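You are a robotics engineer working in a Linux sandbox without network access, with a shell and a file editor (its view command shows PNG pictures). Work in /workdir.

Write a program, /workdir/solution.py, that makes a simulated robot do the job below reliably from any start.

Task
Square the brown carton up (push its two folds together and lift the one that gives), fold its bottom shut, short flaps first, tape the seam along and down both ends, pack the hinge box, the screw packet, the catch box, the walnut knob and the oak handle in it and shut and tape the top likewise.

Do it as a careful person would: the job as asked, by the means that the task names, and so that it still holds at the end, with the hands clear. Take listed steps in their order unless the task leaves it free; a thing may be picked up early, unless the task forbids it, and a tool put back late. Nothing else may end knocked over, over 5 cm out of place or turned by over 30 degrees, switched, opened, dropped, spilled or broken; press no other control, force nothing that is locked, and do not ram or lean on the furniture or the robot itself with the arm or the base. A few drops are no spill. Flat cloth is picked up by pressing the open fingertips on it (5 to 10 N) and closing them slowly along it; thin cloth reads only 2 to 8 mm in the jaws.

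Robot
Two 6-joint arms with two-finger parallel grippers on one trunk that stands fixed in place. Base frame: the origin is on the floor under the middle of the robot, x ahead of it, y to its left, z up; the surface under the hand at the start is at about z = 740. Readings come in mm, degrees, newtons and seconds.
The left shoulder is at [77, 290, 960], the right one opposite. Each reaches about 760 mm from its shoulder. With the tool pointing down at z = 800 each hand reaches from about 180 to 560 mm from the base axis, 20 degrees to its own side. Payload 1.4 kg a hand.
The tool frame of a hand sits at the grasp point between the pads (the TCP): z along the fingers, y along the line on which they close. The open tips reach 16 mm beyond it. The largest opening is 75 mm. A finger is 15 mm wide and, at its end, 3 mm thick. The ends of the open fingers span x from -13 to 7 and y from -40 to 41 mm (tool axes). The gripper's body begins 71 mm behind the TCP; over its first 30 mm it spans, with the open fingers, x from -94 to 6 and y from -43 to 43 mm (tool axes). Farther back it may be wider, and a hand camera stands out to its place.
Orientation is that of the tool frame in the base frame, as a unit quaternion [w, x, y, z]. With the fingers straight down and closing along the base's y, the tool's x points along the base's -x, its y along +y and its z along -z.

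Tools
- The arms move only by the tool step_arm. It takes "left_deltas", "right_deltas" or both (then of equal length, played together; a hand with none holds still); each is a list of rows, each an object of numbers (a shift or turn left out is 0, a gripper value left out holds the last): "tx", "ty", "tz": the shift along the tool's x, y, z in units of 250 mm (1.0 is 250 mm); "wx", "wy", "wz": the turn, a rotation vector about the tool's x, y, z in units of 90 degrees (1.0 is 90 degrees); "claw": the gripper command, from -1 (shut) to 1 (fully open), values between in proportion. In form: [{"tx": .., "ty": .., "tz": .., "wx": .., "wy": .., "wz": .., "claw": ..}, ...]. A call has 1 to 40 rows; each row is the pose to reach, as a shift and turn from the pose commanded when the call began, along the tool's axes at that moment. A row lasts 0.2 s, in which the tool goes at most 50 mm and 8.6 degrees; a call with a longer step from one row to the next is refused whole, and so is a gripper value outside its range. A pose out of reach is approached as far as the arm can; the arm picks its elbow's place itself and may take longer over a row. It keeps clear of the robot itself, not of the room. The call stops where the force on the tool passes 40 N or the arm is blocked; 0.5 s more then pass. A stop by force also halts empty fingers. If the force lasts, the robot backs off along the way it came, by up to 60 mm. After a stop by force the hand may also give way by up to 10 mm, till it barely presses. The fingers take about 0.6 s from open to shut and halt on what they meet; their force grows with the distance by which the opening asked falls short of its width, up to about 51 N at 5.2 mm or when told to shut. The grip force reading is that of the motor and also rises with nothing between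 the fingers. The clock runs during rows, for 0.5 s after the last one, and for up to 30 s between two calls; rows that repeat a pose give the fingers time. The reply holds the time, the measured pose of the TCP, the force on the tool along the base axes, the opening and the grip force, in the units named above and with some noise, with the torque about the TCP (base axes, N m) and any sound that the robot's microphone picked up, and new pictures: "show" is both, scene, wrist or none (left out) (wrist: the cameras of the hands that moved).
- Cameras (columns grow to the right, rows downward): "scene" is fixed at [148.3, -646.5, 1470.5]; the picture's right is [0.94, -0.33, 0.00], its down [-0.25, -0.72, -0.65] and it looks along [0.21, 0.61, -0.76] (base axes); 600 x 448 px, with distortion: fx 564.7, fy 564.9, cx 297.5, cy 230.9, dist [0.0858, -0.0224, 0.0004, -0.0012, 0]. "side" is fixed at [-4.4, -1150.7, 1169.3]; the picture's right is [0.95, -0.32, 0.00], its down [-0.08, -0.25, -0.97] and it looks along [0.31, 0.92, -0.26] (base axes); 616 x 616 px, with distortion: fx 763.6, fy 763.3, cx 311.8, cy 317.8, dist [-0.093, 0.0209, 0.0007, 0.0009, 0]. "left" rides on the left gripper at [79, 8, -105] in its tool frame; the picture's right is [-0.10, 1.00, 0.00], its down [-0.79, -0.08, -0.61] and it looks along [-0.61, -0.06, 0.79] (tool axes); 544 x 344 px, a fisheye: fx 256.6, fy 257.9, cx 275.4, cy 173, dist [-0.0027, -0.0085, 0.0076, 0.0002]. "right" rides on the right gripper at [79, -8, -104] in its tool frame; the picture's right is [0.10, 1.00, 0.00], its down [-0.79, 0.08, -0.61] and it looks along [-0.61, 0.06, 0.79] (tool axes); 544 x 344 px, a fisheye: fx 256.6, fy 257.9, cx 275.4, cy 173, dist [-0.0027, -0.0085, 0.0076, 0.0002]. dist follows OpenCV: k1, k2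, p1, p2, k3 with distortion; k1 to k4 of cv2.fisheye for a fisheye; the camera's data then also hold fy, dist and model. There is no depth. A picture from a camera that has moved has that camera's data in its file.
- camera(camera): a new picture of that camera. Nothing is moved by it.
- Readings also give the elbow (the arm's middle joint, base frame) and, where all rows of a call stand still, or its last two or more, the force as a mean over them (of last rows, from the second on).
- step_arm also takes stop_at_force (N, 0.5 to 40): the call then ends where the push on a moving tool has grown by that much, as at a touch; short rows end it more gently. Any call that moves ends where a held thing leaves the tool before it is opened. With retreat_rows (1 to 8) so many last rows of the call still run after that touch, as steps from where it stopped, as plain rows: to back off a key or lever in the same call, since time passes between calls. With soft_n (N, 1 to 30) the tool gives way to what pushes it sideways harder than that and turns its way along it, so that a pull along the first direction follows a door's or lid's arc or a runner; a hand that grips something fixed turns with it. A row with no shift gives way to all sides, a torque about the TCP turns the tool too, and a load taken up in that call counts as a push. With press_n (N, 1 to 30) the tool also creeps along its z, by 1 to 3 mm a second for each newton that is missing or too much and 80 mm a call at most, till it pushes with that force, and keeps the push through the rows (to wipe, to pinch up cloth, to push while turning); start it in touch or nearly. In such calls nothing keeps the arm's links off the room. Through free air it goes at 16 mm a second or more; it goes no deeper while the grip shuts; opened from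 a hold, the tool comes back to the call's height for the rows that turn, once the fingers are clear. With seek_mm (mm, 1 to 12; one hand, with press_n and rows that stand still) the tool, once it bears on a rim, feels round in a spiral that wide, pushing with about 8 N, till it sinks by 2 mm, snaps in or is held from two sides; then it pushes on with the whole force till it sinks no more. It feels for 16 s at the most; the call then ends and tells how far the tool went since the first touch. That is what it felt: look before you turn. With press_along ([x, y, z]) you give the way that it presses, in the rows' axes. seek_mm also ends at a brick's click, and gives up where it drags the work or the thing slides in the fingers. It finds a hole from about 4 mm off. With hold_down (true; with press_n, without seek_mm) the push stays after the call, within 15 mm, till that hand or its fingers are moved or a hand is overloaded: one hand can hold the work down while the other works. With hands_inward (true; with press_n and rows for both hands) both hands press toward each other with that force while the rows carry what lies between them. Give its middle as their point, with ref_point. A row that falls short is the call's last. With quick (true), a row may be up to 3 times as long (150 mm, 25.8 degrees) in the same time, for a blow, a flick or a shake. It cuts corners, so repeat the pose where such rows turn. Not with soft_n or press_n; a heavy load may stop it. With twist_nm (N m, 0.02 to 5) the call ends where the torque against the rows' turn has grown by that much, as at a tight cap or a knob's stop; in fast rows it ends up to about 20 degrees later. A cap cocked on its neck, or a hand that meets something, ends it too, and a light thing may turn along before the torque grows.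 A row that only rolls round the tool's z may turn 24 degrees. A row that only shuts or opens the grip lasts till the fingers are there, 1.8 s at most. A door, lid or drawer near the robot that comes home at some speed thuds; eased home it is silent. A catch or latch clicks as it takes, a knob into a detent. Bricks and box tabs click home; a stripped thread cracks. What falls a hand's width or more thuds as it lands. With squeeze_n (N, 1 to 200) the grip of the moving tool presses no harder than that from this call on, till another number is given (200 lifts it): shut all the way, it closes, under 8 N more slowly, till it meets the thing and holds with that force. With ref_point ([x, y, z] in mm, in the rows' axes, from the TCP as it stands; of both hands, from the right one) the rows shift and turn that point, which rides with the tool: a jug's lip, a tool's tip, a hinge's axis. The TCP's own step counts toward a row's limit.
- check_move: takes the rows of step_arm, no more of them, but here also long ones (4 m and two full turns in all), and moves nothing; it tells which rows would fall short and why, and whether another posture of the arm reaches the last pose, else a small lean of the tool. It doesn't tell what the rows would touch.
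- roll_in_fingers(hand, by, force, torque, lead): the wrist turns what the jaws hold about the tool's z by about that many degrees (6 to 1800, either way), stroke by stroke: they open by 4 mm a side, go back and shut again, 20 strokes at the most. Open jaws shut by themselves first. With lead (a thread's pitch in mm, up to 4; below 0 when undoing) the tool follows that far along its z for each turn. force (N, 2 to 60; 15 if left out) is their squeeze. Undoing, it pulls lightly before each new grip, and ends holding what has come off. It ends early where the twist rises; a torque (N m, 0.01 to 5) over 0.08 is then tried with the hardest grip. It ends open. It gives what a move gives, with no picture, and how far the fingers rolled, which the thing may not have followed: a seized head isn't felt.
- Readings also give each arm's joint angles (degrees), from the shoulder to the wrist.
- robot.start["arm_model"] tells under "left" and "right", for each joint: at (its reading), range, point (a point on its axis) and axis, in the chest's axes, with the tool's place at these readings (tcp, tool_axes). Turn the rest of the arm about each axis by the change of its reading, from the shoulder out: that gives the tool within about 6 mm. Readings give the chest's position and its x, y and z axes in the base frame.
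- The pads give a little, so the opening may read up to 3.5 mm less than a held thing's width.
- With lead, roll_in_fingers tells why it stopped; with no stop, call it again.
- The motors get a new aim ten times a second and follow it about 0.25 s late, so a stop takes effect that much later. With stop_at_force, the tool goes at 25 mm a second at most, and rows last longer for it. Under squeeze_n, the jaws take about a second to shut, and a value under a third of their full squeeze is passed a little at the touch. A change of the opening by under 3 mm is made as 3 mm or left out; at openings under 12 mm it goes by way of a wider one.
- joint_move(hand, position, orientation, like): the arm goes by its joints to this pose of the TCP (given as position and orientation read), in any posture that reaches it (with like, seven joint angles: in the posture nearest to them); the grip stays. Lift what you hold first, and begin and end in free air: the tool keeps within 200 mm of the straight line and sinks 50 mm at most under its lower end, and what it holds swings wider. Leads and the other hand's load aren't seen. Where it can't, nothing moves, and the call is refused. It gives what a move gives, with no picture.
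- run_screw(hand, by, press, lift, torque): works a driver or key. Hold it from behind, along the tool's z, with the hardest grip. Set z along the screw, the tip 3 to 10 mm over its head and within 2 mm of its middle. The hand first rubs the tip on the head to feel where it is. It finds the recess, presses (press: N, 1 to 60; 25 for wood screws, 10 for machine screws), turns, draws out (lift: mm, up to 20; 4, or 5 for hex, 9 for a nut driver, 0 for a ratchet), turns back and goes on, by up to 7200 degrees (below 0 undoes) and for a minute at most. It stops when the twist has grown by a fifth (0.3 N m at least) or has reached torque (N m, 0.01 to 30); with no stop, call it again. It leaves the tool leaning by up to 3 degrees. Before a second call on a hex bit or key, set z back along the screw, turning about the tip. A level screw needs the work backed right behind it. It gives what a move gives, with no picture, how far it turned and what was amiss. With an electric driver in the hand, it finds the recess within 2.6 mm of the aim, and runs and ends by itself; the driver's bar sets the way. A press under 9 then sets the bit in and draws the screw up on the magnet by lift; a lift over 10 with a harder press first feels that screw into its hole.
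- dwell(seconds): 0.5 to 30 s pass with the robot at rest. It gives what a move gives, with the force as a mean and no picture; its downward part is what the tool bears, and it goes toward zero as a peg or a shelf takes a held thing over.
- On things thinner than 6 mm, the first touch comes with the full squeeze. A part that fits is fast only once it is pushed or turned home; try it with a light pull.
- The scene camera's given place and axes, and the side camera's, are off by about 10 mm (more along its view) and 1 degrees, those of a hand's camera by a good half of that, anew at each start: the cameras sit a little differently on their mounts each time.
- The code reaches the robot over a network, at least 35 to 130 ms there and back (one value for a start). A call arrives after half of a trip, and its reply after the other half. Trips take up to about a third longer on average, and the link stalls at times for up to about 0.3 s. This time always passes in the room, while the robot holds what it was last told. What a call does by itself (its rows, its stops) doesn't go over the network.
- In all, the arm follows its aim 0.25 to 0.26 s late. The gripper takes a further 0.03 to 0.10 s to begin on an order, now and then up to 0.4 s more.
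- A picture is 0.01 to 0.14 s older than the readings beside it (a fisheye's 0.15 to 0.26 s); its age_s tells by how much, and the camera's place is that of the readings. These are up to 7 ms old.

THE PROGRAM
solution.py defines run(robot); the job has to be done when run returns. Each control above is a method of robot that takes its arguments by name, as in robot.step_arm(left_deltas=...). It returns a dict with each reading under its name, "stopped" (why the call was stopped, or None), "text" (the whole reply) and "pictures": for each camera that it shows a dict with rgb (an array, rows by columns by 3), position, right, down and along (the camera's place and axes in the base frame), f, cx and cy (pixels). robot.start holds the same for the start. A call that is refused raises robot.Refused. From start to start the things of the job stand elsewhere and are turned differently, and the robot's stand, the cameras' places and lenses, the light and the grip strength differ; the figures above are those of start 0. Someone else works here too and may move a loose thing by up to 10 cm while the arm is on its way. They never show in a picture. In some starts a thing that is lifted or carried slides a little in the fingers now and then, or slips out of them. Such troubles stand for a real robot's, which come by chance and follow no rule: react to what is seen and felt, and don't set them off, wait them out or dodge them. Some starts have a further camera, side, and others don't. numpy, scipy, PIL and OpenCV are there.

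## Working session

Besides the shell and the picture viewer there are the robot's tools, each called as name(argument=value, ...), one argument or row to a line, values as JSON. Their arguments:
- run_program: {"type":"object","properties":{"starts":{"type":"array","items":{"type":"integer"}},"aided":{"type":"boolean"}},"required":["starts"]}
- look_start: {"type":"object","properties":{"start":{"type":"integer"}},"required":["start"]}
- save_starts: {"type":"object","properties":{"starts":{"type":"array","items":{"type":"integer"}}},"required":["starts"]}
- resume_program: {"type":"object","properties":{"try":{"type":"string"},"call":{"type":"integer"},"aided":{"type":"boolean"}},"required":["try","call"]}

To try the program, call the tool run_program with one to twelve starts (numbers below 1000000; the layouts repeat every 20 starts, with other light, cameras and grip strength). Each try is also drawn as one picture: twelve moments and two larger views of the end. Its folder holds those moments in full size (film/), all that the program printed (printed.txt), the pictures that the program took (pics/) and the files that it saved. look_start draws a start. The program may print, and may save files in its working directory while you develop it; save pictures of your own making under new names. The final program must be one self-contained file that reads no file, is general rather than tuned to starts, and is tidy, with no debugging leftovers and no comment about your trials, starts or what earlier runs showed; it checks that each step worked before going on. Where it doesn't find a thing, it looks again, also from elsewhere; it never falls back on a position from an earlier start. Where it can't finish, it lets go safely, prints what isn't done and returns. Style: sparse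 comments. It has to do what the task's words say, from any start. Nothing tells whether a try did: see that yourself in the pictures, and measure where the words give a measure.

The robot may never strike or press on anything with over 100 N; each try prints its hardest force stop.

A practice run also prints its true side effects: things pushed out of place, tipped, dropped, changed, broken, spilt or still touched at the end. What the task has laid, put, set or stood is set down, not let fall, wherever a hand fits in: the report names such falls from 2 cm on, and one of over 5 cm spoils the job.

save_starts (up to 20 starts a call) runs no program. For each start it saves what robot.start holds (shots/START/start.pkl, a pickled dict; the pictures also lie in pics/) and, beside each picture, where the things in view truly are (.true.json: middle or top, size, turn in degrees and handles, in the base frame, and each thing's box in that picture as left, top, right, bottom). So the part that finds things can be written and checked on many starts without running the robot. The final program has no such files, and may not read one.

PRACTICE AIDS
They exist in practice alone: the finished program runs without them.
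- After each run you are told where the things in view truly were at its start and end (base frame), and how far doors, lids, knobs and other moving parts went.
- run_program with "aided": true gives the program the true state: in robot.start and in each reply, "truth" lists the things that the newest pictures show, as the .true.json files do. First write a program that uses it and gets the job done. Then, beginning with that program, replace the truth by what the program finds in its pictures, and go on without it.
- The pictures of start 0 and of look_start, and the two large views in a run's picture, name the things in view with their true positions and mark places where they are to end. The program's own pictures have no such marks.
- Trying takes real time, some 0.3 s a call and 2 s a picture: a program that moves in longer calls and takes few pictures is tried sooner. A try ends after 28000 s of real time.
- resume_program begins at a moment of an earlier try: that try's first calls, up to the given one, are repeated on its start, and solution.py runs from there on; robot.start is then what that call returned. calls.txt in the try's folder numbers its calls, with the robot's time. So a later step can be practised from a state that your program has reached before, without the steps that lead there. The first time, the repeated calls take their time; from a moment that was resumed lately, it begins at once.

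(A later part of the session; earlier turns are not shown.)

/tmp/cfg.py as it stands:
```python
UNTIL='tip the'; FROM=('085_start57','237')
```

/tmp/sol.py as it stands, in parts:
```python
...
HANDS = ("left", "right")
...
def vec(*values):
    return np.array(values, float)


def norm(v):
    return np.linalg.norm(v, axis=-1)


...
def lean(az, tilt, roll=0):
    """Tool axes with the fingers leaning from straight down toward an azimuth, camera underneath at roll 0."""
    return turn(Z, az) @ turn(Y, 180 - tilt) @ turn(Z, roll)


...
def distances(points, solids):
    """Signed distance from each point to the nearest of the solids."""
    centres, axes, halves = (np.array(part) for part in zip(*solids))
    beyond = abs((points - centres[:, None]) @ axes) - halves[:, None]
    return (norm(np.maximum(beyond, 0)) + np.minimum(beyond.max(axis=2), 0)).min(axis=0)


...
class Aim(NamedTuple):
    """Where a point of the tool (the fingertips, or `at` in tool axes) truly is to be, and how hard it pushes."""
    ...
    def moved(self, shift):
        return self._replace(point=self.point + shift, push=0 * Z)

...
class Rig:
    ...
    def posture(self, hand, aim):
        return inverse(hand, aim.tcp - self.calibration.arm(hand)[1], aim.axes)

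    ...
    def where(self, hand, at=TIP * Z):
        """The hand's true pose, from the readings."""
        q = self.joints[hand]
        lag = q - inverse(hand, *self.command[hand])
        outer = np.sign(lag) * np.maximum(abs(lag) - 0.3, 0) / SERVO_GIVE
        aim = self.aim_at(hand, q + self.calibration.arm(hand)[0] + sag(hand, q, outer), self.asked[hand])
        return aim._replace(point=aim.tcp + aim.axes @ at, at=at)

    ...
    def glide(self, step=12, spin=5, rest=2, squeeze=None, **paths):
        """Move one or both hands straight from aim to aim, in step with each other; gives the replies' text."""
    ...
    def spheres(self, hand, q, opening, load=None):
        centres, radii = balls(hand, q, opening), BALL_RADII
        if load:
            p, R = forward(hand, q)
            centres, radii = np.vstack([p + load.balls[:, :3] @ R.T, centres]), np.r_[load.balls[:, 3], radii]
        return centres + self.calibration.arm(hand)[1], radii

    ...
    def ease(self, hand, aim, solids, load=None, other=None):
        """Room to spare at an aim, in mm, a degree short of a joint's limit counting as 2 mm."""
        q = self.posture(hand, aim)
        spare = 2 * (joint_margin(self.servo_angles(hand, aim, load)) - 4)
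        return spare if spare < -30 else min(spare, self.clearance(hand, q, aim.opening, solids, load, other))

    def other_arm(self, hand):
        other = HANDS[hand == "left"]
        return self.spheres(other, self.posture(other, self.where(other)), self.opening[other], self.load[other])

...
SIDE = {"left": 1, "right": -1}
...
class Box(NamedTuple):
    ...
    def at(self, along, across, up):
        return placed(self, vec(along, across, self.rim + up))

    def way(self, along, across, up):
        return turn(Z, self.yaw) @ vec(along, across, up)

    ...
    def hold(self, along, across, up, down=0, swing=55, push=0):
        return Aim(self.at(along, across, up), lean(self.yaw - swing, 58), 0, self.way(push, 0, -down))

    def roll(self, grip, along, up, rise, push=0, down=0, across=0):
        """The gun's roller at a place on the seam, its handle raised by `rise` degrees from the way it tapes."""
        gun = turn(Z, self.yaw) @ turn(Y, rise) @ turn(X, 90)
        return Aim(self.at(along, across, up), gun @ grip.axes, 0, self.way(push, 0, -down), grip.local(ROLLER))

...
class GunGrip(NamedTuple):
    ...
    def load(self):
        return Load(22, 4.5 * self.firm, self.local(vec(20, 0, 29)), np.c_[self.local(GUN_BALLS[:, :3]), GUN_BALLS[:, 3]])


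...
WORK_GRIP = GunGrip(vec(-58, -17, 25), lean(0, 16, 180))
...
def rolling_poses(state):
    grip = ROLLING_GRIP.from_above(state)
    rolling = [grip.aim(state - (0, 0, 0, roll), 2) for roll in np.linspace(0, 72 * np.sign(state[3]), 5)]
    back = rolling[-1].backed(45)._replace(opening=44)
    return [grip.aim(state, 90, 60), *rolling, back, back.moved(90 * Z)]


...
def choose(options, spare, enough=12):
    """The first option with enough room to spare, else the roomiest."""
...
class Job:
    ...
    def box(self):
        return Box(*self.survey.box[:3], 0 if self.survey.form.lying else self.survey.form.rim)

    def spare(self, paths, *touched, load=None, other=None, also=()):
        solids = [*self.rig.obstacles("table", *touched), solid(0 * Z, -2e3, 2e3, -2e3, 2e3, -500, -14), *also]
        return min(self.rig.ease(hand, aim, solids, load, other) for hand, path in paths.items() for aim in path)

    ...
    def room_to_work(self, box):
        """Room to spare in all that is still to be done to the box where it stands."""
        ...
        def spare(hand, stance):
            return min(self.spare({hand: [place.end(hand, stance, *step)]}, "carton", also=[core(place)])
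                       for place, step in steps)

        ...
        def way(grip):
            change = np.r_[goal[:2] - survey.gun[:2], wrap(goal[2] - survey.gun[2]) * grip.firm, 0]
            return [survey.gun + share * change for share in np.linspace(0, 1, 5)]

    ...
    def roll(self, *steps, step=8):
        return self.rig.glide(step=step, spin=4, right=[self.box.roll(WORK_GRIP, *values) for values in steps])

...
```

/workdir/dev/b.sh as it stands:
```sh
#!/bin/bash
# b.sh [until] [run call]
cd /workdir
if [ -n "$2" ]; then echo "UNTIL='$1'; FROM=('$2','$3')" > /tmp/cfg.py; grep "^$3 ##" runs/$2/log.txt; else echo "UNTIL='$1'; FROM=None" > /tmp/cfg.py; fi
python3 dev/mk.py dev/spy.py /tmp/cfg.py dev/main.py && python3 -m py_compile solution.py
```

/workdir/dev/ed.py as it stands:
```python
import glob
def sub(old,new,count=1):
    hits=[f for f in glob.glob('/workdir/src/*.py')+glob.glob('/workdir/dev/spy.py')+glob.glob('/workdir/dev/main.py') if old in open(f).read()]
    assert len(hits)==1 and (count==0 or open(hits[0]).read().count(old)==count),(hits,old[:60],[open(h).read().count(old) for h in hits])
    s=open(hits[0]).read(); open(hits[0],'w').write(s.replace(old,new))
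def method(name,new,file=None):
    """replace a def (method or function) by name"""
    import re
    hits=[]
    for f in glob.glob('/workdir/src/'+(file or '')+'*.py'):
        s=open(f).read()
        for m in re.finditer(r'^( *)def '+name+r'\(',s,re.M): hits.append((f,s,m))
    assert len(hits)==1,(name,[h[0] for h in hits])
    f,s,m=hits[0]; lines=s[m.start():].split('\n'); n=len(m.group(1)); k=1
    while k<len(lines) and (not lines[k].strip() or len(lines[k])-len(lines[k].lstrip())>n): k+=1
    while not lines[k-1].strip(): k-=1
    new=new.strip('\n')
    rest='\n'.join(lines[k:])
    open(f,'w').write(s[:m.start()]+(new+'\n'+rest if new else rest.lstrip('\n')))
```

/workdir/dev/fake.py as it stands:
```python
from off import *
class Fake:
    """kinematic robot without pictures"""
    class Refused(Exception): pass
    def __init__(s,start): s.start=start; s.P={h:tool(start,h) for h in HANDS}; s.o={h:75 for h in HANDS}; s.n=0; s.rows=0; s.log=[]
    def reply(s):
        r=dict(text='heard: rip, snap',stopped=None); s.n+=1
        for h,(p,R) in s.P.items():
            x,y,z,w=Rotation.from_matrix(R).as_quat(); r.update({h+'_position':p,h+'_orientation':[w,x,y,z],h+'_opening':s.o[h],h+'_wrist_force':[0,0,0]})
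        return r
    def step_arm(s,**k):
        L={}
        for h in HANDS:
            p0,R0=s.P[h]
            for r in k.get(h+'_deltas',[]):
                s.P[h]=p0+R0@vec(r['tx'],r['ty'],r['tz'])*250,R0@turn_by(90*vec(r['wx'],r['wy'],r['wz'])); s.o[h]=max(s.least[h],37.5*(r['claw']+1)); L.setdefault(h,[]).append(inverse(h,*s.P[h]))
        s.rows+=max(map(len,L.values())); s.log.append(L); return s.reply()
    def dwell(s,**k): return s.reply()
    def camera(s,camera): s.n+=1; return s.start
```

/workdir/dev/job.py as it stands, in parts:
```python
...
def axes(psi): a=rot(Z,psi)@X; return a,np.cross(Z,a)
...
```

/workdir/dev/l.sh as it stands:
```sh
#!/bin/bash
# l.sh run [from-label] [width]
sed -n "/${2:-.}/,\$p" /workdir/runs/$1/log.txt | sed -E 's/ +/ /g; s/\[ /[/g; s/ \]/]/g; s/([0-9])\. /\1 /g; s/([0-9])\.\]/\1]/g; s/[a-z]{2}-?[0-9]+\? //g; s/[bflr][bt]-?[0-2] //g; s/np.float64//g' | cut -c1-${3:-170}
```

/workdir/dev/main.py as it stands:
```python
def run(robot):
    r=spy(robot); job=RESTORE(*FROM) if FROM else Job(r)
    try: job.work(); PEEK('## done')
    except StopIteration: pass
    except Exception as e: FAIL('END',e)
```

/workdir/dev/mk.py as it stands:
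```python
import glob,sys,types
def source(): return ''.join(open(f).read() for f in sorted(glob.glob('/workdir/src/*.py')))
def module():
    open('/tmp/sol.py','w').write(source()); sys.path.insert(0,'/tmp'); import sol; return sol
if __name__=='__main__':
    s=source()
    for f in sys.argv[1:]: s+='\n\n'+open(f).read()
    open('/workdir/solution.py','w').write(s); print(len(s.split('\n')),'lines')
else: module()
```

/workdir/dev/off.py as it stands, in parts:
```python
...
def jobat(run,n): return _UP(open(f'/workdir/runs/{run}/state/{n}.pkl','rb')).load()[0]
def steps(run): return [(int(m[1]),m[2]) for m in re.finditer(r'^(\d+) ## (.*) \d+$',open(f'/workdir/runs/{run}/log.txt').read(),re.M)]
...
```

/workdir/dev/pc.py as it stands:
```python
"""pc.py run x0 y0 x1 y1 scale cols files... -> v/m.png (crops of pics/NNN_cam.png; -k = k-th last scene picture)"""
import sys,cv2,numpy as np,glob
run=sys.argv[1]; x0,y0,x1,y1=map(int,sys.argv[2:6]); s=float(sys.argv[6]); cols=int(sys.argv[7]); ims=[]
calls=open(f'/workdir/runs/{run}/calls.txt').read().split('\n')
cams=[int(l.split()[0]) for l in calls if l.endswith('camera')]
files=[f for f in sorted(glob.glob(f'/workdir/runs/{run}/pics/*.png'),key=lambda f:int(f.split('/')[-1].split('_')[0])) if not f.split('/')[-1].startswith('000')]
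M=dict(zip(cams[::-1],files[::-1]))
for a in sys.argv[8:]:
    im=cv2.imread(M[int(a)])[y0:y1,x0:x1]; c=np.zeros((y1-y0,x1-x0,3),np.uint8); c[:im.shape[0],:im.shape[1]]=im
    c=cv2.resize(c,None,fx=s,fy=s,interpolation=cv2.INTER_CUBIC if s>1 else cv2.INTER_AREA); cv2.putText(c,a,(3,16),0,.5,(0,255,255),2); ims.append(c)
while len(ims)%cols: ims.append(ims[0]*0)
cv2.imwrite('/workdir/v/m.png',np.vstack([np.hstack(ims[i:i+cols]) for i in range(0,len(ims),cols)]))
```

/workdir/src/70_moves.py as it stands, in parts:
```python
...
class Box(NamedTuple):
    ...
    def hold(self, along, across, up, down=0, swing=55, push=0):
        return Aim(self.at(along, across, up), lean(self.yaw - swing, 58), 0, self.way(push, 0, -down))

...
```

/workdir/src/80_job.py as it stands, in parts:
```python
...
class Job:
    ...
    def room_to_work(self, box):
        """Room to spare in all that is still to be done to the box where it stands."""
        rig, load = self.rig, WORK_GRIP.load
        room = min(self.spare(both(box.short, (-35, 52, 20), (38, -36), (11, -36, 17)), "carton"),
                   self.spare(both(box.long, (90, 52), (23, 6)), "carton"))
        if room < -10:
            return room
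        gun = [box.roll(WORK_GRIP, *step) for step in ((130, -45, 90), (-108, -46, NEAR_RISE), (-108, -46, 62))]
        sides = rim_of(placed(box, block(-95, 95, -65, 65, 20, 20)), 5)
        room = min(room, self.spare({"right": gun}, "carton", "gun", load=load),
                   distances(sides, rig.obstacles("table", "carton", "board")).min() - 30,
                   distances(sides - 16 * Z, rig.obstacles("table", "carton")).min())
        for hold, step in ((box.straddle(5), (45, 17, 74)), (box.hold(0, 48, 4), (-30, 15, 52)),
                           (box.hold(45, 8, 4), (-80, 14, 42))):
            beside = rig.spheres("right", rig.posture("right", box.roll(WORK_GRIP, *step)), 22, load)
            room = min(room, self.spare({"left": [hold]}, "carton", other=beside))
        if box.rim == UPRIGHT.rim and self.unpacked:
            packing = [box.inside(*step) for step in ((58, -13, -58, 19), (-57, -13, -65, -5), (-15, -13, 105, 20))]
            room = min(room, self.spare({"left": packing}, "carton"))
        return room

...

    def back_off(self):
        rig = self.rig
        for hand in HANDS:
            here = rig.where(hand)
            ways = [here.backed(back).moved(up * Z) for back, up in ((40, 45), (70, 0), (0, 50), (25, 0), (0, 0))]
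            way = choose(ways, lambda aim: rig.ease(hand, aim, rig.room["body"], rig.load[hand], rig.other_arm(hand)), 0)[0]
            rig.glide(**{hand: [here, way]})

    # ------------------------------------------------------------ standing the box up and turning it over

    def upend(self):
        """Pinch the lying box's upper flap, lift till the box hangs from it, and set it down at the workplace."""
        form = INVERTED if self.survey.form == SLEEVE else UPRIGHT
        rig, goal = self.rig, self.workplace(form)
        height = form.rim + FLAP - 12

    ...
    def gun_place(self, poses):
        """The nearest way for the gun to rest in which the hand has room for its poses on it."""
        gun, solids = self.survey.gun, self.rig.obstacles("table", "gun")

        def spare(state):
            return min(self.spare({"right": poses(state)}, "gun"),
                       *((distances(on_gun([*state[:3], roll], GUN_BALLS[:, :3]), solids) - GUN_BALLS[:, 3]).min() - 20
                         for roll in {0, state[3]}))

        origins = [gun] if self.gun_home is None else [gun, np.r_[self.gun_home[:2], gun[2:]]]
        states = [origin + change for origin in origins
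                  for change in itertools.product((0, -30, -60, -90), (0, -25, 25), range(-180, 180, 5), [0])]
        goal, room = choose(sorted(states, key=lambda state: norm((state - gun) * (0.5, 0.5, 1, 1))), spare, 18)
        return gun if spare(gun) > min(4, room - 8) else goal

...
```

resume_program(
  try="085_start57",
  call=237,
  aided=true,
)

```text
start 57: the program ran to its end; ended at 811 s after 142 calls; force stops 0; side effects: fit gun is still touched; picture: runs/086_start57/film.png
truly, at the start (base frame, mm): brown carton middle [422.0, -147.0, 742.0], turned -100.0 degrees; hinge box middle [694.0, 85.0, 761.0], turned -89.0 degrees; brown carton inside top [380.0, -140.0, 808.0], turned -100.0 degrees; screw packet middle [601.0, 69.0, 763.0], turned -78.0 degrees; catch box middle [591.0, 172.0, 759.0], turned -85.0 degrees; walnut knob middle [683.0, 195.0, 765.0], turned -173.0 degrees; oak handle middle [625.0, 274.0, 760.0], turned -167.0 degrees; brown carton left bottom flap middle [350.0, -104.0, 748.0], turned to 0.0 degrees (shut 90.0, open 0.0); brown carton front bottom flap middle [341.0, -133.0, 742.0], turned to 0.0 degrees (shut 90.0, open 0.0); brown carton left wall middle [427.0, -118.0, 748.0], turned to 2.0 degrees (shut 90.0, open 0.0); brown carton back bottom flap middle [319.0, -261.0, 750.0], turned to 0.0 degrees (shut 90.0, open 0.0); brown carton back wall middle [399.0, -275.0, 750.0], turned to 178.0 degrees (shut 90.0, open 0.0); brown carton right bottom flap middle [317.0, -291.0, 744.0], turned to -0.0 degrees (shut 90.0, open 0.0); brown carton left top flap middle [503.0, -131.0, 748.0], turned to 0.0 degrees (shut 90.0, open 0.0); brown carton front top flap middle [502.0, -161.0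, 742.0], turned to 0.0 degrees (shut 90.0, open 0.0); brown carton right wall middle [394.0, -305.0, 744.0], turned to 2.0 degrees (shut 90.0, open 0.0)
truly, at the end (base frame, mm): brown carton middle [337.0, -187.0, 854.0], turned -49.0 degrees; hinge box middle [694.0, 85.0, 761.0], turned -89.0 degrees; brown carton inside top [388.0, -143.0, 896.0], turned -49.0 degrees; screw packet middle [601.0, 69.0, 763.0], turned -78.0 degrees; catch box middle [591.0, 172.0, 759.0], turned -85.0 degrees; walnut knob middle [683.0, 195.0, 765.0], turned -173.0 degrees; oak handle middle [625.0, 274.0, 760.0], turned -167.0 degrees; blue tape gun middle [409.0, -510.0, 781.0], turned -58.0 degrees; brown carton front top flap middle [337.0, -187.0, 773.0], turned to 0.5 degrees (shut 90.0, open 0.0); brown carton right top flap middle [453.0, -218.0, 777.0], turned to 1.2 degrees (shut 90.0, open 0.0); brown carton right wall middle [453.0, -219.0, 854.0], turned to 87.0 degrees (shut 90.0, open 0.0); brown carton right bottom flap middle [433.0, -193.0, 892.0], turned to 101.0 degrees (shut 90.0, open 0.0); brown carton front bottom flap middle [357.0, -169.0, 922.0], turned to 53.2 degrees (shut 90.0, open 0.0); brown carton left bottom flap middle [347.0, -98.0, 893.0], turned to 99.5 degrees (shut 90.0, open 0.0); brown carton back bottom flap middle [422.0, -122.0, 922.0], turned to 53.3 degrees (shut 90.0, open 0.0); brown carton back top flap middle [442.0, -105.0, 773.0], turned to 1.4 degrees (shut 90.0, open 0.0)
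truly, parts that move: brown carton left bottom flap turns from 90 (shut) to 0 (open) degrees: 0 at the start, 0 to 99.5 on the way, 99.5 at the end; brown carton front bottom flap turns from 90 (shut) to 0 (open) degrees: 0 at the start, 0 to 53.2 on the way, 53.2 at the end; brown carton left wall turns from 90 (shut) to 0 (open) degrees: 2 at the start, 2 to 87 on the way, 87 at the end; brown carton back bottom flap turns from 90 (shut) to 0 (open) degrees: 0 at the start, 0 to 53.3 on the way, 53.3 at the end; brown carton back wall turns from 90 (shut) to 0 (open) degrees: 178 at the start, 93 to 178 on the way, 93 at the end; brown carton right bottom flap turns from 90 (shut) to 0 (open) degrees: -0 at the start, -0 to 101 on the way, 101 at the end; brown carton left top flap turns from 90 (shut) to 0 (open) degrees: 0 at the start, 0 to 1.2 on the way, 1.2 at the end; brown carton front top flap turns from 90 (shut) to 0 (open) degrees: 0 at the start, 0 to 0.5 on the way, 0.5 at the end
FAILED 302 right the tape gun a move ended early: out of reach
FAILED 305 find the carton again a move ended early: out of reach
FAILED 308 find the carton again a move ended early: out of reach
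FAILED 311 find the carton again a move ended early: out of reach
FAILED 314 find the carton again a move ended early: out of reach
FAILED 317 find the carton again a move ended early: out of reach
FAILED 320 find the carton again a move ended early: out of reach
FAILED 323 find the carton again a move ended early: out of reach
FAILED 326 find the carton again a move ended early: out of reach
FAILED 329 find the carton again a move ended early: out of reach
FAILED 332 find the carton again a move ended early: out of reach
FAILED 335 find the carton again a move ended early: out of reach
FAILED 338 find the carton again a move ended early: out of reach
FAILED 341 find the carton again a move ended early: out of reach
FAILED 344 find the carton again a move ended early: out of reach
FAILED 347 find the carton again a move ended early: out of reach
FAILED 350 find the carton again a move ended early: out of reach
FAILED 353 find the carton again a move ended early: out of reach
FAILED 356 find the carton again a move ended early: out of reach
FAILED 359 find the carton again a move ended early: out of reach
FAILED 362 find the carton again a move ended early: out of reach
FAILED 365 find the carton again a move ended early: out of reach
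FAILED 368 find the carton again a move ended early: out of reach
FAILED 371 find the carton again a move ended early: out of reach
FAILED 374 find the carton again a move ended early: out of reach
FAILED 377 find the carton again a move ended early: out of reach
FAILED 378 END could not find the carton again
```

```bash
cd /workdir && dev/l.sh 086_start57 . 130 | grep -E "gun|##|FAIL|>|shift|tape" | head -70
```

```text
237 ## turn the tape gun 142
237 shift [439.6 -495.8 -4.3 180] 19.65 [0.1 -0 1] True
239 gun [473 -474 30 180] 0.96 0.25 | [494, -500, 767] 30 t176
241 gun held 21.80 [-0.5 -0.7 2.3]
244 gun laid [0.5 -0.5 0.9]
246 ## right the tape gun 202
248 gun [440 -495 355 180] 0.96 0.24 [440 -495 -5 180] 0.94 0.24 | [441, -523, 767] -5 t176
250 gun held 21.80 [-0.8 0.2 0.7]
255 gun [416 -506 338 -180] 0.74 0.02 [237 -472 158 -180] 0.65 0.02 | [415, -541, 767] -21 t175
259 gun [427 -508 338 -180] 0.78 0.19 [232 -465 157 -180] 0.80 0.01 | [415, -537, 767] -22 t176
263 gun [427 -502 337 -180] 0.87 0.15 [234 -458 157 -180] 0.81 0.02 | [416, -530, 767] -23 t174
265 gun [431 -500 336 -180] 0.79 0.35 [239 -452 156 -180] 0.74 0.01 | [416, -525, 767] -24 t176
269 gun [426 -491 336 -180] 0.82 0.19 [236 -445 156 -180] 0.77 0.01 | [416, -520, 767] -24 t176
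273 gun [429 -484 335 -180] 0.67 0.30 [244 -436 155 -180] 0.62 0.01 | [416, -514, 767] -25 t176
273 ## right the tape gun 504
275 gun [429 -481 333 -180] 0.75 0.34 [450 -474 -14 -180] 0.38 0.08 | [418, -504, 768] -26 t174
277 gun held 21.80 [-0.2 -1.1 2.6]
282 gun [416 -479 314 -90] 0.87 0.82 [409 -476 314 90] 0.60 0.66 | [403, -487, 789] -45 t90
286 gun [414 -476 315 -90] 0.80 0.60 [416 -478 315 90] 0.70 0.65 | [403, -487, 789] -45 t90
286 ## turn the tape gun 604
286 shift [414.4 -500.6 300.4 -90] 25.96 [-0.1 1 -0] True
288 gun [409 -477 315 -90] 0.58 0.26 | [403, -487, 789] -45 t90
290 gun held 33.80 [0.7 -0.1 1.7]
293 gun laid [1 0.6 0.9]
295 ## right the tape gun 650
297 gun [414 -501 300 -90] 0.80 0.34 | [405, -508, 789] -60 t90
299 gun held 34.00 [1.4 -0.3 4.9]
302 > right hand out of reach, approached as far as the arm can: row 3 (row 3: the arm would meet the robot's body; short by 7.0 m
302 FAILED right the tape gun a move ended early: out of reach [('right_gun', 1775), ('glide', 704), ('play', 717)]
303 ## find the carton again 678
305 > right hand out of reach, approached as far as the arm can: row 3 (row 3: the arm would meet the robot's body; short by 4.0 m
305 FAILED find the carton again a move ended early: out of reach [('recover', 2042), ('let_go', 2039), ('back_off', 1588), ('glid
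306 ## find the carton again 684
308 > right hand out of reach, approached as far as the arm can: row 2 (row 2: the arm would meet the robot's body; short by 12.0 
308 FAILED find the carton again a move ended early: out of reach [('recover', 2042), ('let_go', 2039), ('back_off', 1588), ('glid
309 ## find the carton again 689
311 > right hand out of reach, approached as far as the arm can: row 2 (row 2: the arm would meet the robot's body; short by 12.0 
311 FAILED find the carton again a move ended early: out of reach [('recover', 2042), ('let_go', 2039), ('back_off', 1588), ('glid
312 ## find the carton again 693
314 > right hand out of reach, approached as far as the arm can: row 2 (row 2: the arm would meet the robot's body; short by 12.0 
314 FAILED find the carton again a move ended early: out of reach [('recover', 2042), ('let_go', 2039), ('back_off', 1588), ('glid
315 ## find the carton again 698
317 > right hand out of reach, approached as far as the arm can: row 2 (row 2: the arm would meet the robot's body; short by 11.0 
317 FAILED find the carton again a move ended early: out of reach [('recover', 2042), ('let_go', 2039), ('back_off', 1588), ('glid
318 ## find the carton again 702
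320 > right hand out of reach, approached as far as the arm can: row 2 (row 2: the arm would meet the robot's body; short by 11.0 
320 FAILED find the carton again a move ended early: out of reach [('recover', 2042), ('let_go', 2039), ('back_off', 1588), ('glid
321 ## find the carton again 706
323 > right hand out of reach, approached as far as the arm can: row 2 (row 2: the arm would meet the robot's body; short by 13.0 
323 FAILED find the carton again a move ended early: out of reach [('recover', 2042), ('let_go', 2039), ('back_off', 1588), ('glid
324 ## find the carton again 710
326 > right hand out of reach, approached as far as the arm can: row 2 (row 2: the arm would meet the robot's body; short by 11.0 
326 FAILED find the carton again a move ended early: out of reach [('recover', 2042), ('let_go', 2039), ('back_off', 1588), ('glid
327 ## find the carton again 717
329 > right hand out of reach, approached as far as the arm can: row 2 (row 2: the arm would meet the robot's body; short by 11.0 
329 FAILED find the carton again a move ended early: out of reach [('recover', 2042), ('let_go', 2039), ('back_off', 1588), ('glid
330 ## find the carton again 721
332 > right hand out of reach, approached as far as the arm can: row 2 (row 2: the arm would meet the robot's body; short by 12.0 
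332 FAILED find the carton again a move ended early: out of reach [('recover', 2042), ('let_go', 2039), ('back_off', 1588), ('glid
333 ## find the carton again 725
335 > right hand out of reach, approached as far as the arm can: row 2 (row 2: the arm would meet the robot's body; short by 10.0 
335 FAILED find the carton again a move ended early: out of reach [('recover', 2042), ('let_go', 2039), ('back_off', 1588), ('glid
336 ## find the carton again 730
338 > right hand out of reach, approached as far as the arm can: row 2 (row 2: the arm would meet the robot's body; short by 11.0 
338 FAILED find the carton again a move ended early: out of reach [('recover', 2042), ('let_go', 2039), ('back_off', 1588), ('glid
339 ## find the carton again 734
341 > right hand out of reach, approached as far as the arm can: row 2 (row 2: the arm would meet the robot's body; short by 12.0 
341 FAILED find the carton again a move ended early: out of reach [('recover', 2042), ('let_go', 2039), ('back_off', 1588), ('glid
342 ## find the carton again 738
344 > right hand out of reach, approached as far as the arm can: row 2 (row 2: the arm would meet the robot's body; short by 12.0 
```

```bash
cd /workdir && grep -E "^(302|305|377) +>" runs/086_start57/log.txt | cut -c1-420; grep -h "would meet" runs/0[0-7]*/log.txt | cut -c1-200 | sed -E 's/^[0-9]+ +> //; s/[0-9.]+/N/g' | sort | uniq -c | sort -rn | head -5; grep -l "would meet" runs/0[67]*/log.txt; cat > /tmp/a.py <<'E'
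from off import *
J=jobat('086_start57',295); rig=J.rig
for a in rolling_poses(vec(414,-501,300,-90)):
    q=rig.posture('right',a); c,r=rig.spheres('right',q,a.opening); g=(distances(c,rig.room['body'])-r)[:-3]
    own = norm(c[:-10, None] - c[-5:]) - r[:-10, None] - r[-5:]
    print(q,round(J.spare({'right':[a]},'gun')),g.argmin(),c[g.argmin()],g.min().round(),own.min().round(),np.unravel_index(own.argmin(),own.shape))
E
dev/py /tmp/a.py
```

```text
302   > right hand out of reach, approached as far as the arm can: row 3 (row 3: the arm would meet the robot's body; short by 7.0 mm and 0.0 degrees)
305   > right hand out of reach, approached as far as the arm can: row 3 (row 3: the arm would meet the robot's body; short by 4.0 mm and 0.0 degrees)
377   > right hand out of reach, approached as far as the arm can: row 2 (row 2: the arm would meet the robot's body; short by 12.0 mm and 0.0 degrees)
      5 left hand out of reach, approached as far as the arm can: row N (row N: the arm would meet the robot's body; short by N mm and N degrees)
      3 right hand out of reach, approached as far as the arm can: row N (row N: the arm would meet the robot's body; short by N mm and N degrees)
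      1 right hand out of reach, approached as far as the arm can: row N (row N: the arm would meet the other arm; short by N mm and N degrees) ; the left forearm leant on something, up to N N ;
runs/065_start10/log.txt
runs/065_start4/log.txt
runs/068_start3/log.txt
runs/068_start4/log.txt
runs/071_start39/log.txt
[-18.3   5.1 129.2  26.5 -16.3  38.9] 85 17 [ 285.6 -312.6  926.7] 114.0 137.0 (np.int64(17), np.int64(3))
[-18.3  19.8 137.1   3.9 -16.3  38.9] 29 17 [ 285.6 -312.6  838.7] 100.0 167.0 (np.int64(17), np.int64(4))
[-28.8  14.3 144.1  -5.4   5.   30.4] 42 17 [ 259.6 -334.3  855.9] 74.0 139.0 (np.int64(17), np.int64(3))
[-39.6  17.5 147.  -13.7  27.7  24.9] 49 17 [ 237.6 -356.3  855.3] 52.0 123.0 (np.int64(17), np.int64(4))
[-48.4  28.4 146.4 -23.6  49.4  22.8] 35 17 [ 220.8 -375.2  838.1] 35.0 120.0 (np.int64(17), np.int64(4))
[-53.9  45.3 143.3 -41.2  69.   28.7] -10 20 [ 196.9 -488.8  897.1] -10.0 129.0 (np.int64(17), np.int64(4))
[-63.   39.9 138.9  -6.8  72.2   2.7] -15 17 [ 171.4 -405.6  820.6] -15.0 104.0 (np.int64(17), np.int64(4))
[-63.   18.3 138.5  15.2  72.2   2.7] 24 17 [ 171.4 -405.6  910.6] 28.0 70.0 (np.int64(17), np.int64(3))
```

```bash
cd /workdir && cat > /tmp/e.py <<'E'
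from ed import *
sub("itertools.product((0, -30, -60, -90), (0, -25, 25), range(-180, 180, 5), [0])","itertools.product(range(-90, 61, 30), (0, -25, 25), range(-180, 180, 5), [0])")
method('back_off','''
    def back_off(self):
        """Draw both hands back and up, or else away from the robot and from each other."""
        rig = self.rig
        for hand in HANDS:
            here, other = rig.where(hand), rig.other_arm(hand)
            back = -here.axes[:, 2]
            shifts = 40 * back + 45 * Z, 70 * back, 50 * Z, 25 * back, vec(40, 0, 40), vec(0, 40 * SIDE[hand], 40), 0 * Z

            def spare(shift):
                return min(rig.ease(hand, here.moved(share * shift), rig.room["body"], rig.load[hand], other)
                           for share in (0.5, 1))

            rig.glide(**{hand: [here, here.moved(choose(shifts, spare, 0)[0])]})
''')
E
dev/py /tmp/e.py;  dev/b.sh "tip the" 086_start57 303
```

```text
303 ## find the carton again 678
2157 lines
```

resume_program(
  try="086_start57",
  call=303,
  aided=true,
)

```text
start 57: the program ran to its end; ended at 1010 s after 103 calls; force stops 0; side effects: none; picture: runs/087_start57/film.png
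truly, at the start (base frame, mm): brown carton middle [422.0, -147.0, 742.0], turned -100.0 degrees; hinge box middle [694.0, 85.0, 761.0], turned -89.0 degrees; brown carton inside top [380.0, -140.0, 808.0], turned -100.0 degrees; screw packet middle [601.0, 69.0, 763.0], turned -78.0 degrees; catch box middle [591.0, 172.0, 759.0], turned -85.0 degrees; walnut knob middle [683.0, 195.0, 765.0], turned -173.0 degrees; oak handle middle [625.0, 274.0, 760.0], turned -167.0 degrees; brown carton left bottom flap middle [350.0, -104.0, 748.0], turned to 0.0 degrees (shut 90.0, open 0.0); brown carton front bottom flap middle [341.0, -133.0, 742.0], turned to 0.0 degrees (shut 90.0, open 0.0); brown carton left wall middle [427.0, -118.0, 748.0], turned to 2.0 degrees (shut 90.0, open 0.0); brown carton back bottom flap middle [319.0, -261.0, 750.0], turned to 0.0 degrees (shut 90.0, open 0.0); brown carton back wall middle [399.0, -275.0, 750.0], turned to 178.0 degrees (shut 90.0, open 0.0); brown carton right bottom flap middle [317.0, -291.0, 744.0], turned to -0.0 degrees (shut 90.0, open 0.0); brown carton left top flap middle [503.0, -131.0, 748.0], turned to 0.0 degrees (shut 90.0, open 0.0); brown carton front top flap middle [502.0, -161.0, 742.0], turned to 0.0 degrees (shut 90.0, open 0.0); brown carton right wall middle [394.0, -305.0, 744.0], turned to 2.0 degrees (shut 90.0, open 0.0)
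truly, at the end (base frame, mm): brown carton middle [336.0, -188.0, 854.0], turned -49.0 degrees; hinge box middle [694.0, 85.0, 761.0], turned -89.0 degrees; brown carton inside top [387.0, -144.0, 896.0], turned -49.0 degrees; screw packet middle [601.0, 69.0, 763.0], turned -78.0 degrees; catch box middle [591.0, 172.0, 759.0], turned -85.0 degrees; walnut knob middle [683.0, 195.0, 765.0], turned -173.0 degrees; oak handle middle [625.0, 274.0, 760.0], turned -167.0 degrees; brown carton right bottom flap middle [432.0, -194.0, 891.0], turned to 102.5 degrees (shut 90.0, open 0.0); brown carton right wall middle [452.0, -220.0, 854.0], turned to 87.0 degrees (shut 90.0, open 0.0); brown carton front bottom flap middle [361.0, -166.0, 902.0], turned to 90.6 degrees (shut 90.0, open 0.0); brown carton back bottom flap middle [416.0, -127.0, 902.0], turned to 90.8 degrees (shut 90.0, open 0.0); brown carton left bottom flap middle [346.0, -99.0, 893.0], turned to 99.5 degrees (shut 90.0, open 0.0); brown carton left wall middle [326.0, -73.0, 854.0], turned to 87.0 degrees (shut 90.0, open 0.0); brown carton back wall middle [441.0, -105.0, 854.0], turned to 93.0 degrees (shut 90.0, open 0.0); brown carton right top flap middle [452.0, -219.0, 777.0], turned to 1.2 degrees (shut 90.0, open 0.0); brown carton front top flap middle [337.0, -187.0, 773.0], turned to 1.5 degrees (shut 90.0, open 0.0)
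truly, parts that move: brown carton left bottom flap turns from 90 (shut) to 0 (open) degrees: 0 at the start, 0 to 99.5 on the way, 99.5 at the end; brown carton front bottom flap turns from 90 (shut) to 0 (open) degrees: 0 at the start, 0 to 90.7 on the way, 90.6 at the end; brown carton left wall turns from 90 (shut) to 0 (open) degrees: 2 at the start, 2 to 87 on the way, 87 at the end; brown carton back bottom flap turns from 90 (shut) to 0 (open) degrees: 0 at the start, 0 to 90.8 on the way, 90.8 at the end; brown carton back wall turns from 90 (shut) to 0 (open) degrees: 178 at the start, 93 to 178 on the way, 93 at the end; brown carton right bottom flap turns from 90 (shut) to 0 (open) degrees: -0 at the start, -0 to 102.5 on the way, 102.5 at the end; brown carton left top flap turns from 90 (shut) to 0 (open) degrees: 0 at the start, 0 to 1.2 on the way, 1.2 at the end; brown carton front top flap turns from 90 (shut) to 0 (open) degrees: 0 at the start, 0 to 1.5 on the way, 1.5 at the end
FAILED 305 find the carton again a move ended early: out of reach
```

```bash
cd /workdir && dev/l.sh 087_start57 . 130 | grep -E "gun|##|FAIL|>|shift|tape" | head -40
```

```text
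303 ## find the carton again 276
305 > right hand out of reach, approached as far as the arm can: row 3 (row 3: the arm would meet the robot's body; short by 5.0 m
305 FAILED find the carton again a move ended early: out of reach [('recover', 2048), ('let_go', 2045), ('back_off', 1594), ('glid
306 ## find the carton again 282
320 gun [444 -487 276 -90] 0.81 0.81 [446 -480 277 90] 0.61 0.46 | [429, -483, 789] -84 t90
324 gun [443 -486 276 -90] 0.75 0.61 [436 -491 273 90] 0.76 0.50 | [429, -483, 789] -84 t90
324 ## turn the tape gun 355
324 shift [473.2 -511.3 300.6 -90] 4.56 [-0.3 1 -0] True
327 gun [441 -483 275 -90] 0.68 0.33 | [429, -483, 789] -84 t90
329 gun held 34.00 [2.8 -2.1 4.3]
332 gun laid [0.8 0 3.3]
334 ## right the tape gun 402
336 gun [478 -514 300 -90] 0.90 0.19 | [470, -522, 789] -59 t90
338 gun held 33.80 [-0.7 0.5 2.6]
343 gun [463 -529 299 0] 0.90 0.51 [460 -520 300 -180] 0.78 -0.13 | [465, -519, 769] -61 t0
347 gun [461 -529 298 0] 0.80 0.45 [469 -525 301 90] 0.50 0.30 | [465, -519, 769] -61 t0
347 ## turn the tape gun 465
347 shift [441.5 -514.8 273.2 0] 21.92 [0.3 0 -1] True
349 gun [461 -529 298 0] 0.91 0.54 | [465, -519, 769] -61 t0
351 gun held 21.80 [-0.8 1 1.3]
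354 gun laid [0.8 -0.1 -0.3]
356 ## tape the bottom 499
359 gun [438 -512 273 0] 0.81 0.54 | [444, -506, 769] -86 t0
361 gun held 21.80 [-0.8 -0.4 1.3]
370 > heard: rip
372 > heard: rip
375 > heard: rip, rip
379 > heard: rip
380 > heard: rip
381 > heard: rip
382 > heard: rip
384 > the left forearm leant on something, up to 7 N
385 > the left forearm leant on something, up to 9 N ; heard: rip
387 > heard: rip, rip
389 > heard: snap
395 gun laid [-0.7 0.5 -0.1]
397 ## check the bottom tape 748
406 tape [97.3 93.1 113.2 106.6 117.6 72.3 62.5 38.5]
406 ## tip the carton over 770
```

```bash
cd /workdir && for r in runs/07[5-9]_* runs/087*; do echo "$r: $(awk '/##/{s=$3" "$4" "$5" "$6} /leant|struck|bumped|knock/{print $1, s, $0}' $r/log.txt | sed -E 's/[0-9]+ +> //; s/the (left|right) /\1 /g; s/leant on something, up to//; s/; heard.*//' | tr '\n' ';' | cut -c1-400)"; done; cat runs/07[5-9]_*/log.txt | grep -E "^[0-9]+ +>" | sed -E 's/^[0-9]+ +> //; s/[0-9.]+/N/g' | tr ';' '\n' | sed 's/^ //; s/ $//' | sort | uniq -c | sort -rn | cut -c1-160
```

```text
runs/075_start11: 
runs/075_start15: 
runs/075_start16: 
runs/075_start17: 
runs/075_start18: 
runs/075_start25: 
runs/075_start26: 
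runs/075_start39: 
runs/076_start25: 
runs/077_start25: 
runs/078_start15: 
runs/079_start40: 
runs/079_start45: 
runs/079_start48: 
runs/079_start49: 
runs/079_start53: 
runs/079_start54: 197 tape the bottom 526 left forearm  6 N ;
runs/079_start57: 
runs/079_start58: 
runs/087_start57: 384 tape the bottom 499 left forearm  7 N;385 tape the bottom 499 left forearm  9 N ;
    146 heard: rip
     37 heard: rip, rip
     33 heard: snap
     16 the commanded pose is now the measured one
     13 heard: rip, rip, rip, rip
     10 heard: rip, rip, snap, rip
      9 heard: rip, rip, rip
      8 stopped in row N (left hand): the held thing left the tool
      5 stopped in row N (right hand): the force on the tool passed its limit at N N (the readings are from after the stop)
      2 stopped in row N (right hand): the held thing left the tool
      2 short by N mm and N degrees)
      2 left hand out of reach, approached as far as the arm can: row N (row N: the arm can't take that pose from this posture
      2 heard: thud
      1 the left forearm leant on something, up to N N
      1 stopped in row N (left hand): the force on the tool passed its limit at N N (the readings are from after the stop)
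      1 heard: snap, rip, snap
      1 heard: snap, rip
```

```bash
cd /workdir && dev/l.sh 087_start57 "tape the" 150 | grep -E "room to|passed|down|seam|leant"; cat > /tmp/a.py <<'E'
from off import *
for r,n in (('087_start57',356),('079_start54',[n for n,s in steps('079_start54') if 'tape the' in s][0]),('079_start40',[n for n,s in steps('079_start40') if 'tape the' in s][0])):
  J=jobat(r,n); rig=J.rig; box=J.box; print(r,box,J.room_to_work(box))
  L=rig.spheres('left',rig.posture('left',box.hold(45,8,4)),0)
  print('placard',(distances(L[0],rig.room['placard'])-L[1]).min().round())
  for st in ((-68,15,43),(-95,12,38),(-104,5,35),(-108,-2,34),(-108,-12,32),(-108,-41,32),(-108,-42,60)):
    R=rig.spheres('right',rig.posture('right',box.roll(WORK_GRIP,*st)),22,WORK_GRIP.load)
    g=norm(L[0][:,None]-R[0])-L[1][:,None]-R[1]; i,j=np.unravel_index(g.argmin(),g.shape); g2=g[18:]; k,l=np.unravel_index(g2.argmin(),g2.shape)
    print(st,g.min().round(),i,j-8,'| arm',g2.min().round(),k+18,l-8)
E
dev/py /tmp/a.py; python3 dev/pc.py 087_start57 100 60 500 400 1.5 2 $(grep -E "^[0-9]+ (passed|down)" runs/087_start57/log.txt | cut -d' ' -f1)
```

```text
379 seam [14.6 3.5 15] -0.36
380 seam [-18.1 2.2 14.3] -2.81
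381 seam [-47.1 1.8 13.5] -4.33
382 seam [-76.5 0.7 13.1] -5.58
383 passed [-3 42.9 6.5] [0.1 0.1 16.7] [-76.5 0.7 13.1] [1.4 -1.2 6] 44 | C[337, -187, 854] y-49 t90 bb91 fb91 lb100 rb101 lw87 rw87 
384 > the left forearm leant on something, up to 7 N
385 > the left forearm leant on something, up to 9 N ; heard: rip
388 down [31.5 -0.6 4.2] [-1 -0.3 21.6] [-111 -0.5 -45.7] [-6.3 0.4 -2.5] 33 | C[337, -187, 854] y-49 t90 bb91 fb91 lb100 rb101 lw87 rw87 
087_start57 Box(x=np.float64(389.0346309650574), y=np.float64(-147.09112001549602), yaw=np.float64(-48.68881455415712), rim=162) 19.40013513773833
placard 250.0
(-68, 15, 43) 34.0 23 -8 | arm 34.0 23 -8
(-95, 12, 38) 15.0 24 -8 | arm 15.0 24 -8
(-104, 5, 35) 16.0 24 -8 | arm 16.0 24 -8
(-108, -2, 34) 20.0 24 -8 | arm 20.0 24 -8
(-108, -12, 32) 30.0 24 -8 | arm 30.0 24 -8
(-108, -41, 32) 44.0 25 -8 | arm 44.0 25 -8
(-108, -42, 60) 42.0 22 -8 | arm 42.0 22 -8
079_start54 Box(x=np.float64(386.775784974023), y=np.float64(-171.59947764058214), yaw=np.float64(-48.889449961285024), rim=162) 19.400135137738246
placard 181.0
(-68, 15, 43) 39.0 20 -5 | arm 39.0 20 -5
(-95, 12, 38) 17.0 24 -8 | arm 17.0 24 -8
(-104, 5, 35) 9.0 24 -8 | arm 9.0 24 -8
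(-108, -2, 34) 8.0 24 -8 | arm 8.0 24 -8
(-108, -12, 32) 10.0 24 -8 | arm 10.0 24 -8
(-108, -41, 32) 21.0 24 -8 | arm 21.0 24 -8
(-108, -42, 60) 42.0 22 -7 | arm 42.0 22 -7
079_start40 Box(x=np.float64(376.6663687515809), y=np.float64(-102.68866299830034), yaw=np.float64(-44.08584540565194), rim=162) 16.737485499066835
placard 124.0
(-68, 15, 43) 39.0 20 -5 | arm 39.0 20 -5
(-95, 12, 38) 37.0 24 -8 | arm 37.0 24 -8
(-104, 5, 35) 41.0 25 -8 | arm 41.0 25 -8
(-108, -2, 34) 41.0 25 -8 | arm 41.0 25 -8
(-108, -12, 32) 46.0 25 -8 | arm 46.0 25 -8
(-108, -41, 32) 55.0 26 -8 | arm 55.0 26 -8
(-108, -42, 60) 46.0 13 -5 | arm 50.0 22 -8
```

View /workdir/v/m.png

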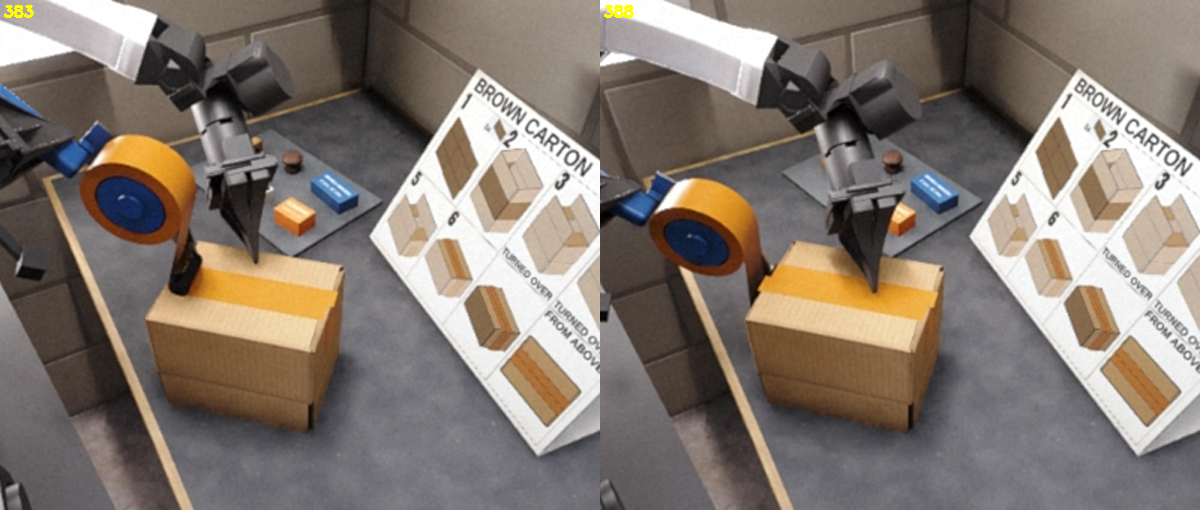

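```bash
cd /workdir && cat > /tmp/a.py <<'E'
from off import *
for r in ['087_start57']+[f'079_start{k}' for k in (54,40,45,48,49,53,58)]:
 for n in [n for n,s in steps(r) if 'tape the' in s]:
  J=jobat(r,n); rig=J.rig; box=J.box; o=''
  RS=[rig.spheres('right',rig.posture('right',box.roll(WORK_GRIP,*st)),22,WORK_GRIP.load) for st in ((-68,15,43),(-95,12,38),(-104,5,35),(-108,-12,32),(-108,-41,32),(-108,-42,60),(-108,-42,72))]
  for sw,tl,al in ((55,58,45),(62,58,45),(68,58,45),(55,66,45),(62,66,45),(55,58,60),(62,58,60)):
    a=Aim(box.at(al,8,4),lean(box.yaw-sw,tl),0,box.way(-2.5,0,-18)); q=rig.posture('left',a); L=rig.spheres('left',q,0)
    o+=f" | {min((norm(L[0][:,None]-R[0])-L[1][:,None]-R[1]).min() for R in RS):3.0f} {J.spare({'left':[a]},'carton'):3.0f}"
  print(r[9:],np.int32(box),round(J.room_to_work(box)),o)
E
dev/py /tmp/a.py
```

```text
57 [ 389 -147  -48  162] 19  |  15  71 |  12  39 |  17 -19 |  25  71 |  20  64 |   8  54 |  12   8
54 [ 386 -171  -48  162] 19  |   9  25 |  13 -35 |  15 -81 |  19  60 |  19  13 |  10 -17 |  13 -63
54 [378 -73 -45  99] 14  |  26  77 |  20  77 |  10  56 |  25  56 |  25  56 |  22  77 |  12  76
40 [ 376 -102  -44  162] 17  |  26  85 |  31  79 |  27  65 |  25  72 |  33  65 |  30  86 |  26  79
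40 [ 385 -126  -43   99] 17  |  26  87 |  34  80 |  38  71 |  25  74 |  33  67 |  35  87 |  45  76
45 [ 371 -139  -47  162] 19  |  26  86 |  26  71 |  26  41 |  25  73 |  33  66 |  24  80 |  23  53
45 [ 425 -114  -42   99] 18  |  26  85 |  28  65 |  21  32 |  25  72 |  33  65 |  29  76 |  20  46
48 [ 420 -160  -42  162] 16  |  26  46 |  34  -8 |  43 -50 |  25  75 |  33  46 |  35  18 |  40 -37
48 [428 -88 -44  99] 19  |  26  87 |  18  67 |  10  33 |  25  74 |  27  68 |  20  79 |  10  48
49 [ 386 -100  -43  162] 17  |  26  92 |  22  71 |  22  45 |  25  79 |  32  72 |  21  84 |  19  57
49 [385 -55 -41  99] 15  |  26  89 |  33  84 |  27  73 |  25  75 |  33  69 |  34  89 |  28  82
53 [ 387 -180  -44  162] 11  |  26  47 |  34  -5 |  49 -47 |  25  77 |  33  48 |  35  19 |  46 -35
53 [384 -88 -49  99] 16  |  21  82 |   8  75 |  -4  45 |  25  68 |  14  64 |  12  82 |  -2  62
58 [ 398 -162  -43  162] 14  |  26  51 |  34   9 |  40 -43 |  25  77 |  33  50 |  33  27 |  37 -29
58 [387 -49 -45  99] 17  |  21  80 |  13  76 |   3  57 |  23  66 |  16  62 |  15  81 |   5  76
```

```bash
cd /workdir && cat > /tmp/e.py <<'E'
from ed import *
sub("lean(self.yaw - swing, 58)","lean(self.yaw - swing, 65)")
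sub("(box.hold(45, 8, 4), (-80, 14, 42))","(box.hold(45, 8, 4), (-90, 12, 39))")
E
dev/py /tmp/e.py; PYTHONUNBUFFERED=1 timeout 570 dev/py dev/dry.py 0 1 2 3 4 5 6 8 9 10 11 12 13 14 15 16 17 18 19 | cut -c1-200; dev/b.sh
```

```text
0 10 s 259 3373 | flat [ 420 -110 -88] 9
1 9 s 235 3023 | 
2 9 s 256 3360 | flat [ 400 -110 -88] 14
3 10 s 258 3226 | flat [ 360 -110 -104] 10
4 11 s 257 3379 | flat [ 440 -110 -88] 11
5 10 s 258 3242 | flat [400 -90 -96] 14
6 10 s 251 3315 | flat [ 360 -170 -104] 14
8 11 s 250 3158 | flat [ 400 -130 -104] 14 | askew oak handle
9 10 s 265 3323 | flat [ 360 -130 -104] 14
10 9 s 250 3150 | 
11 9 s 259 3206 | flat [ 400 -130 -88] 14
12 10 s 252 3132 | 
13 10 s 256 3221 | flat [ 440 -170 -96] 14
14 11 s 267 3475 | flat [ 400 -170 -96] 14
15 10 s 259 3244 | flat [ 380 -110 -104] 14
16 10 s 265 3252 | flat [ 360 -70 -104] 14
17 11 s 266 3332 | flat [380 -70 -80] 14 | askew hinge box
18 10 s 256 3199 | flat [ 420 -130 -104] 14
19 10 s 260 3354 | flat [ 360 -170 -104] 14
2157 lines
```

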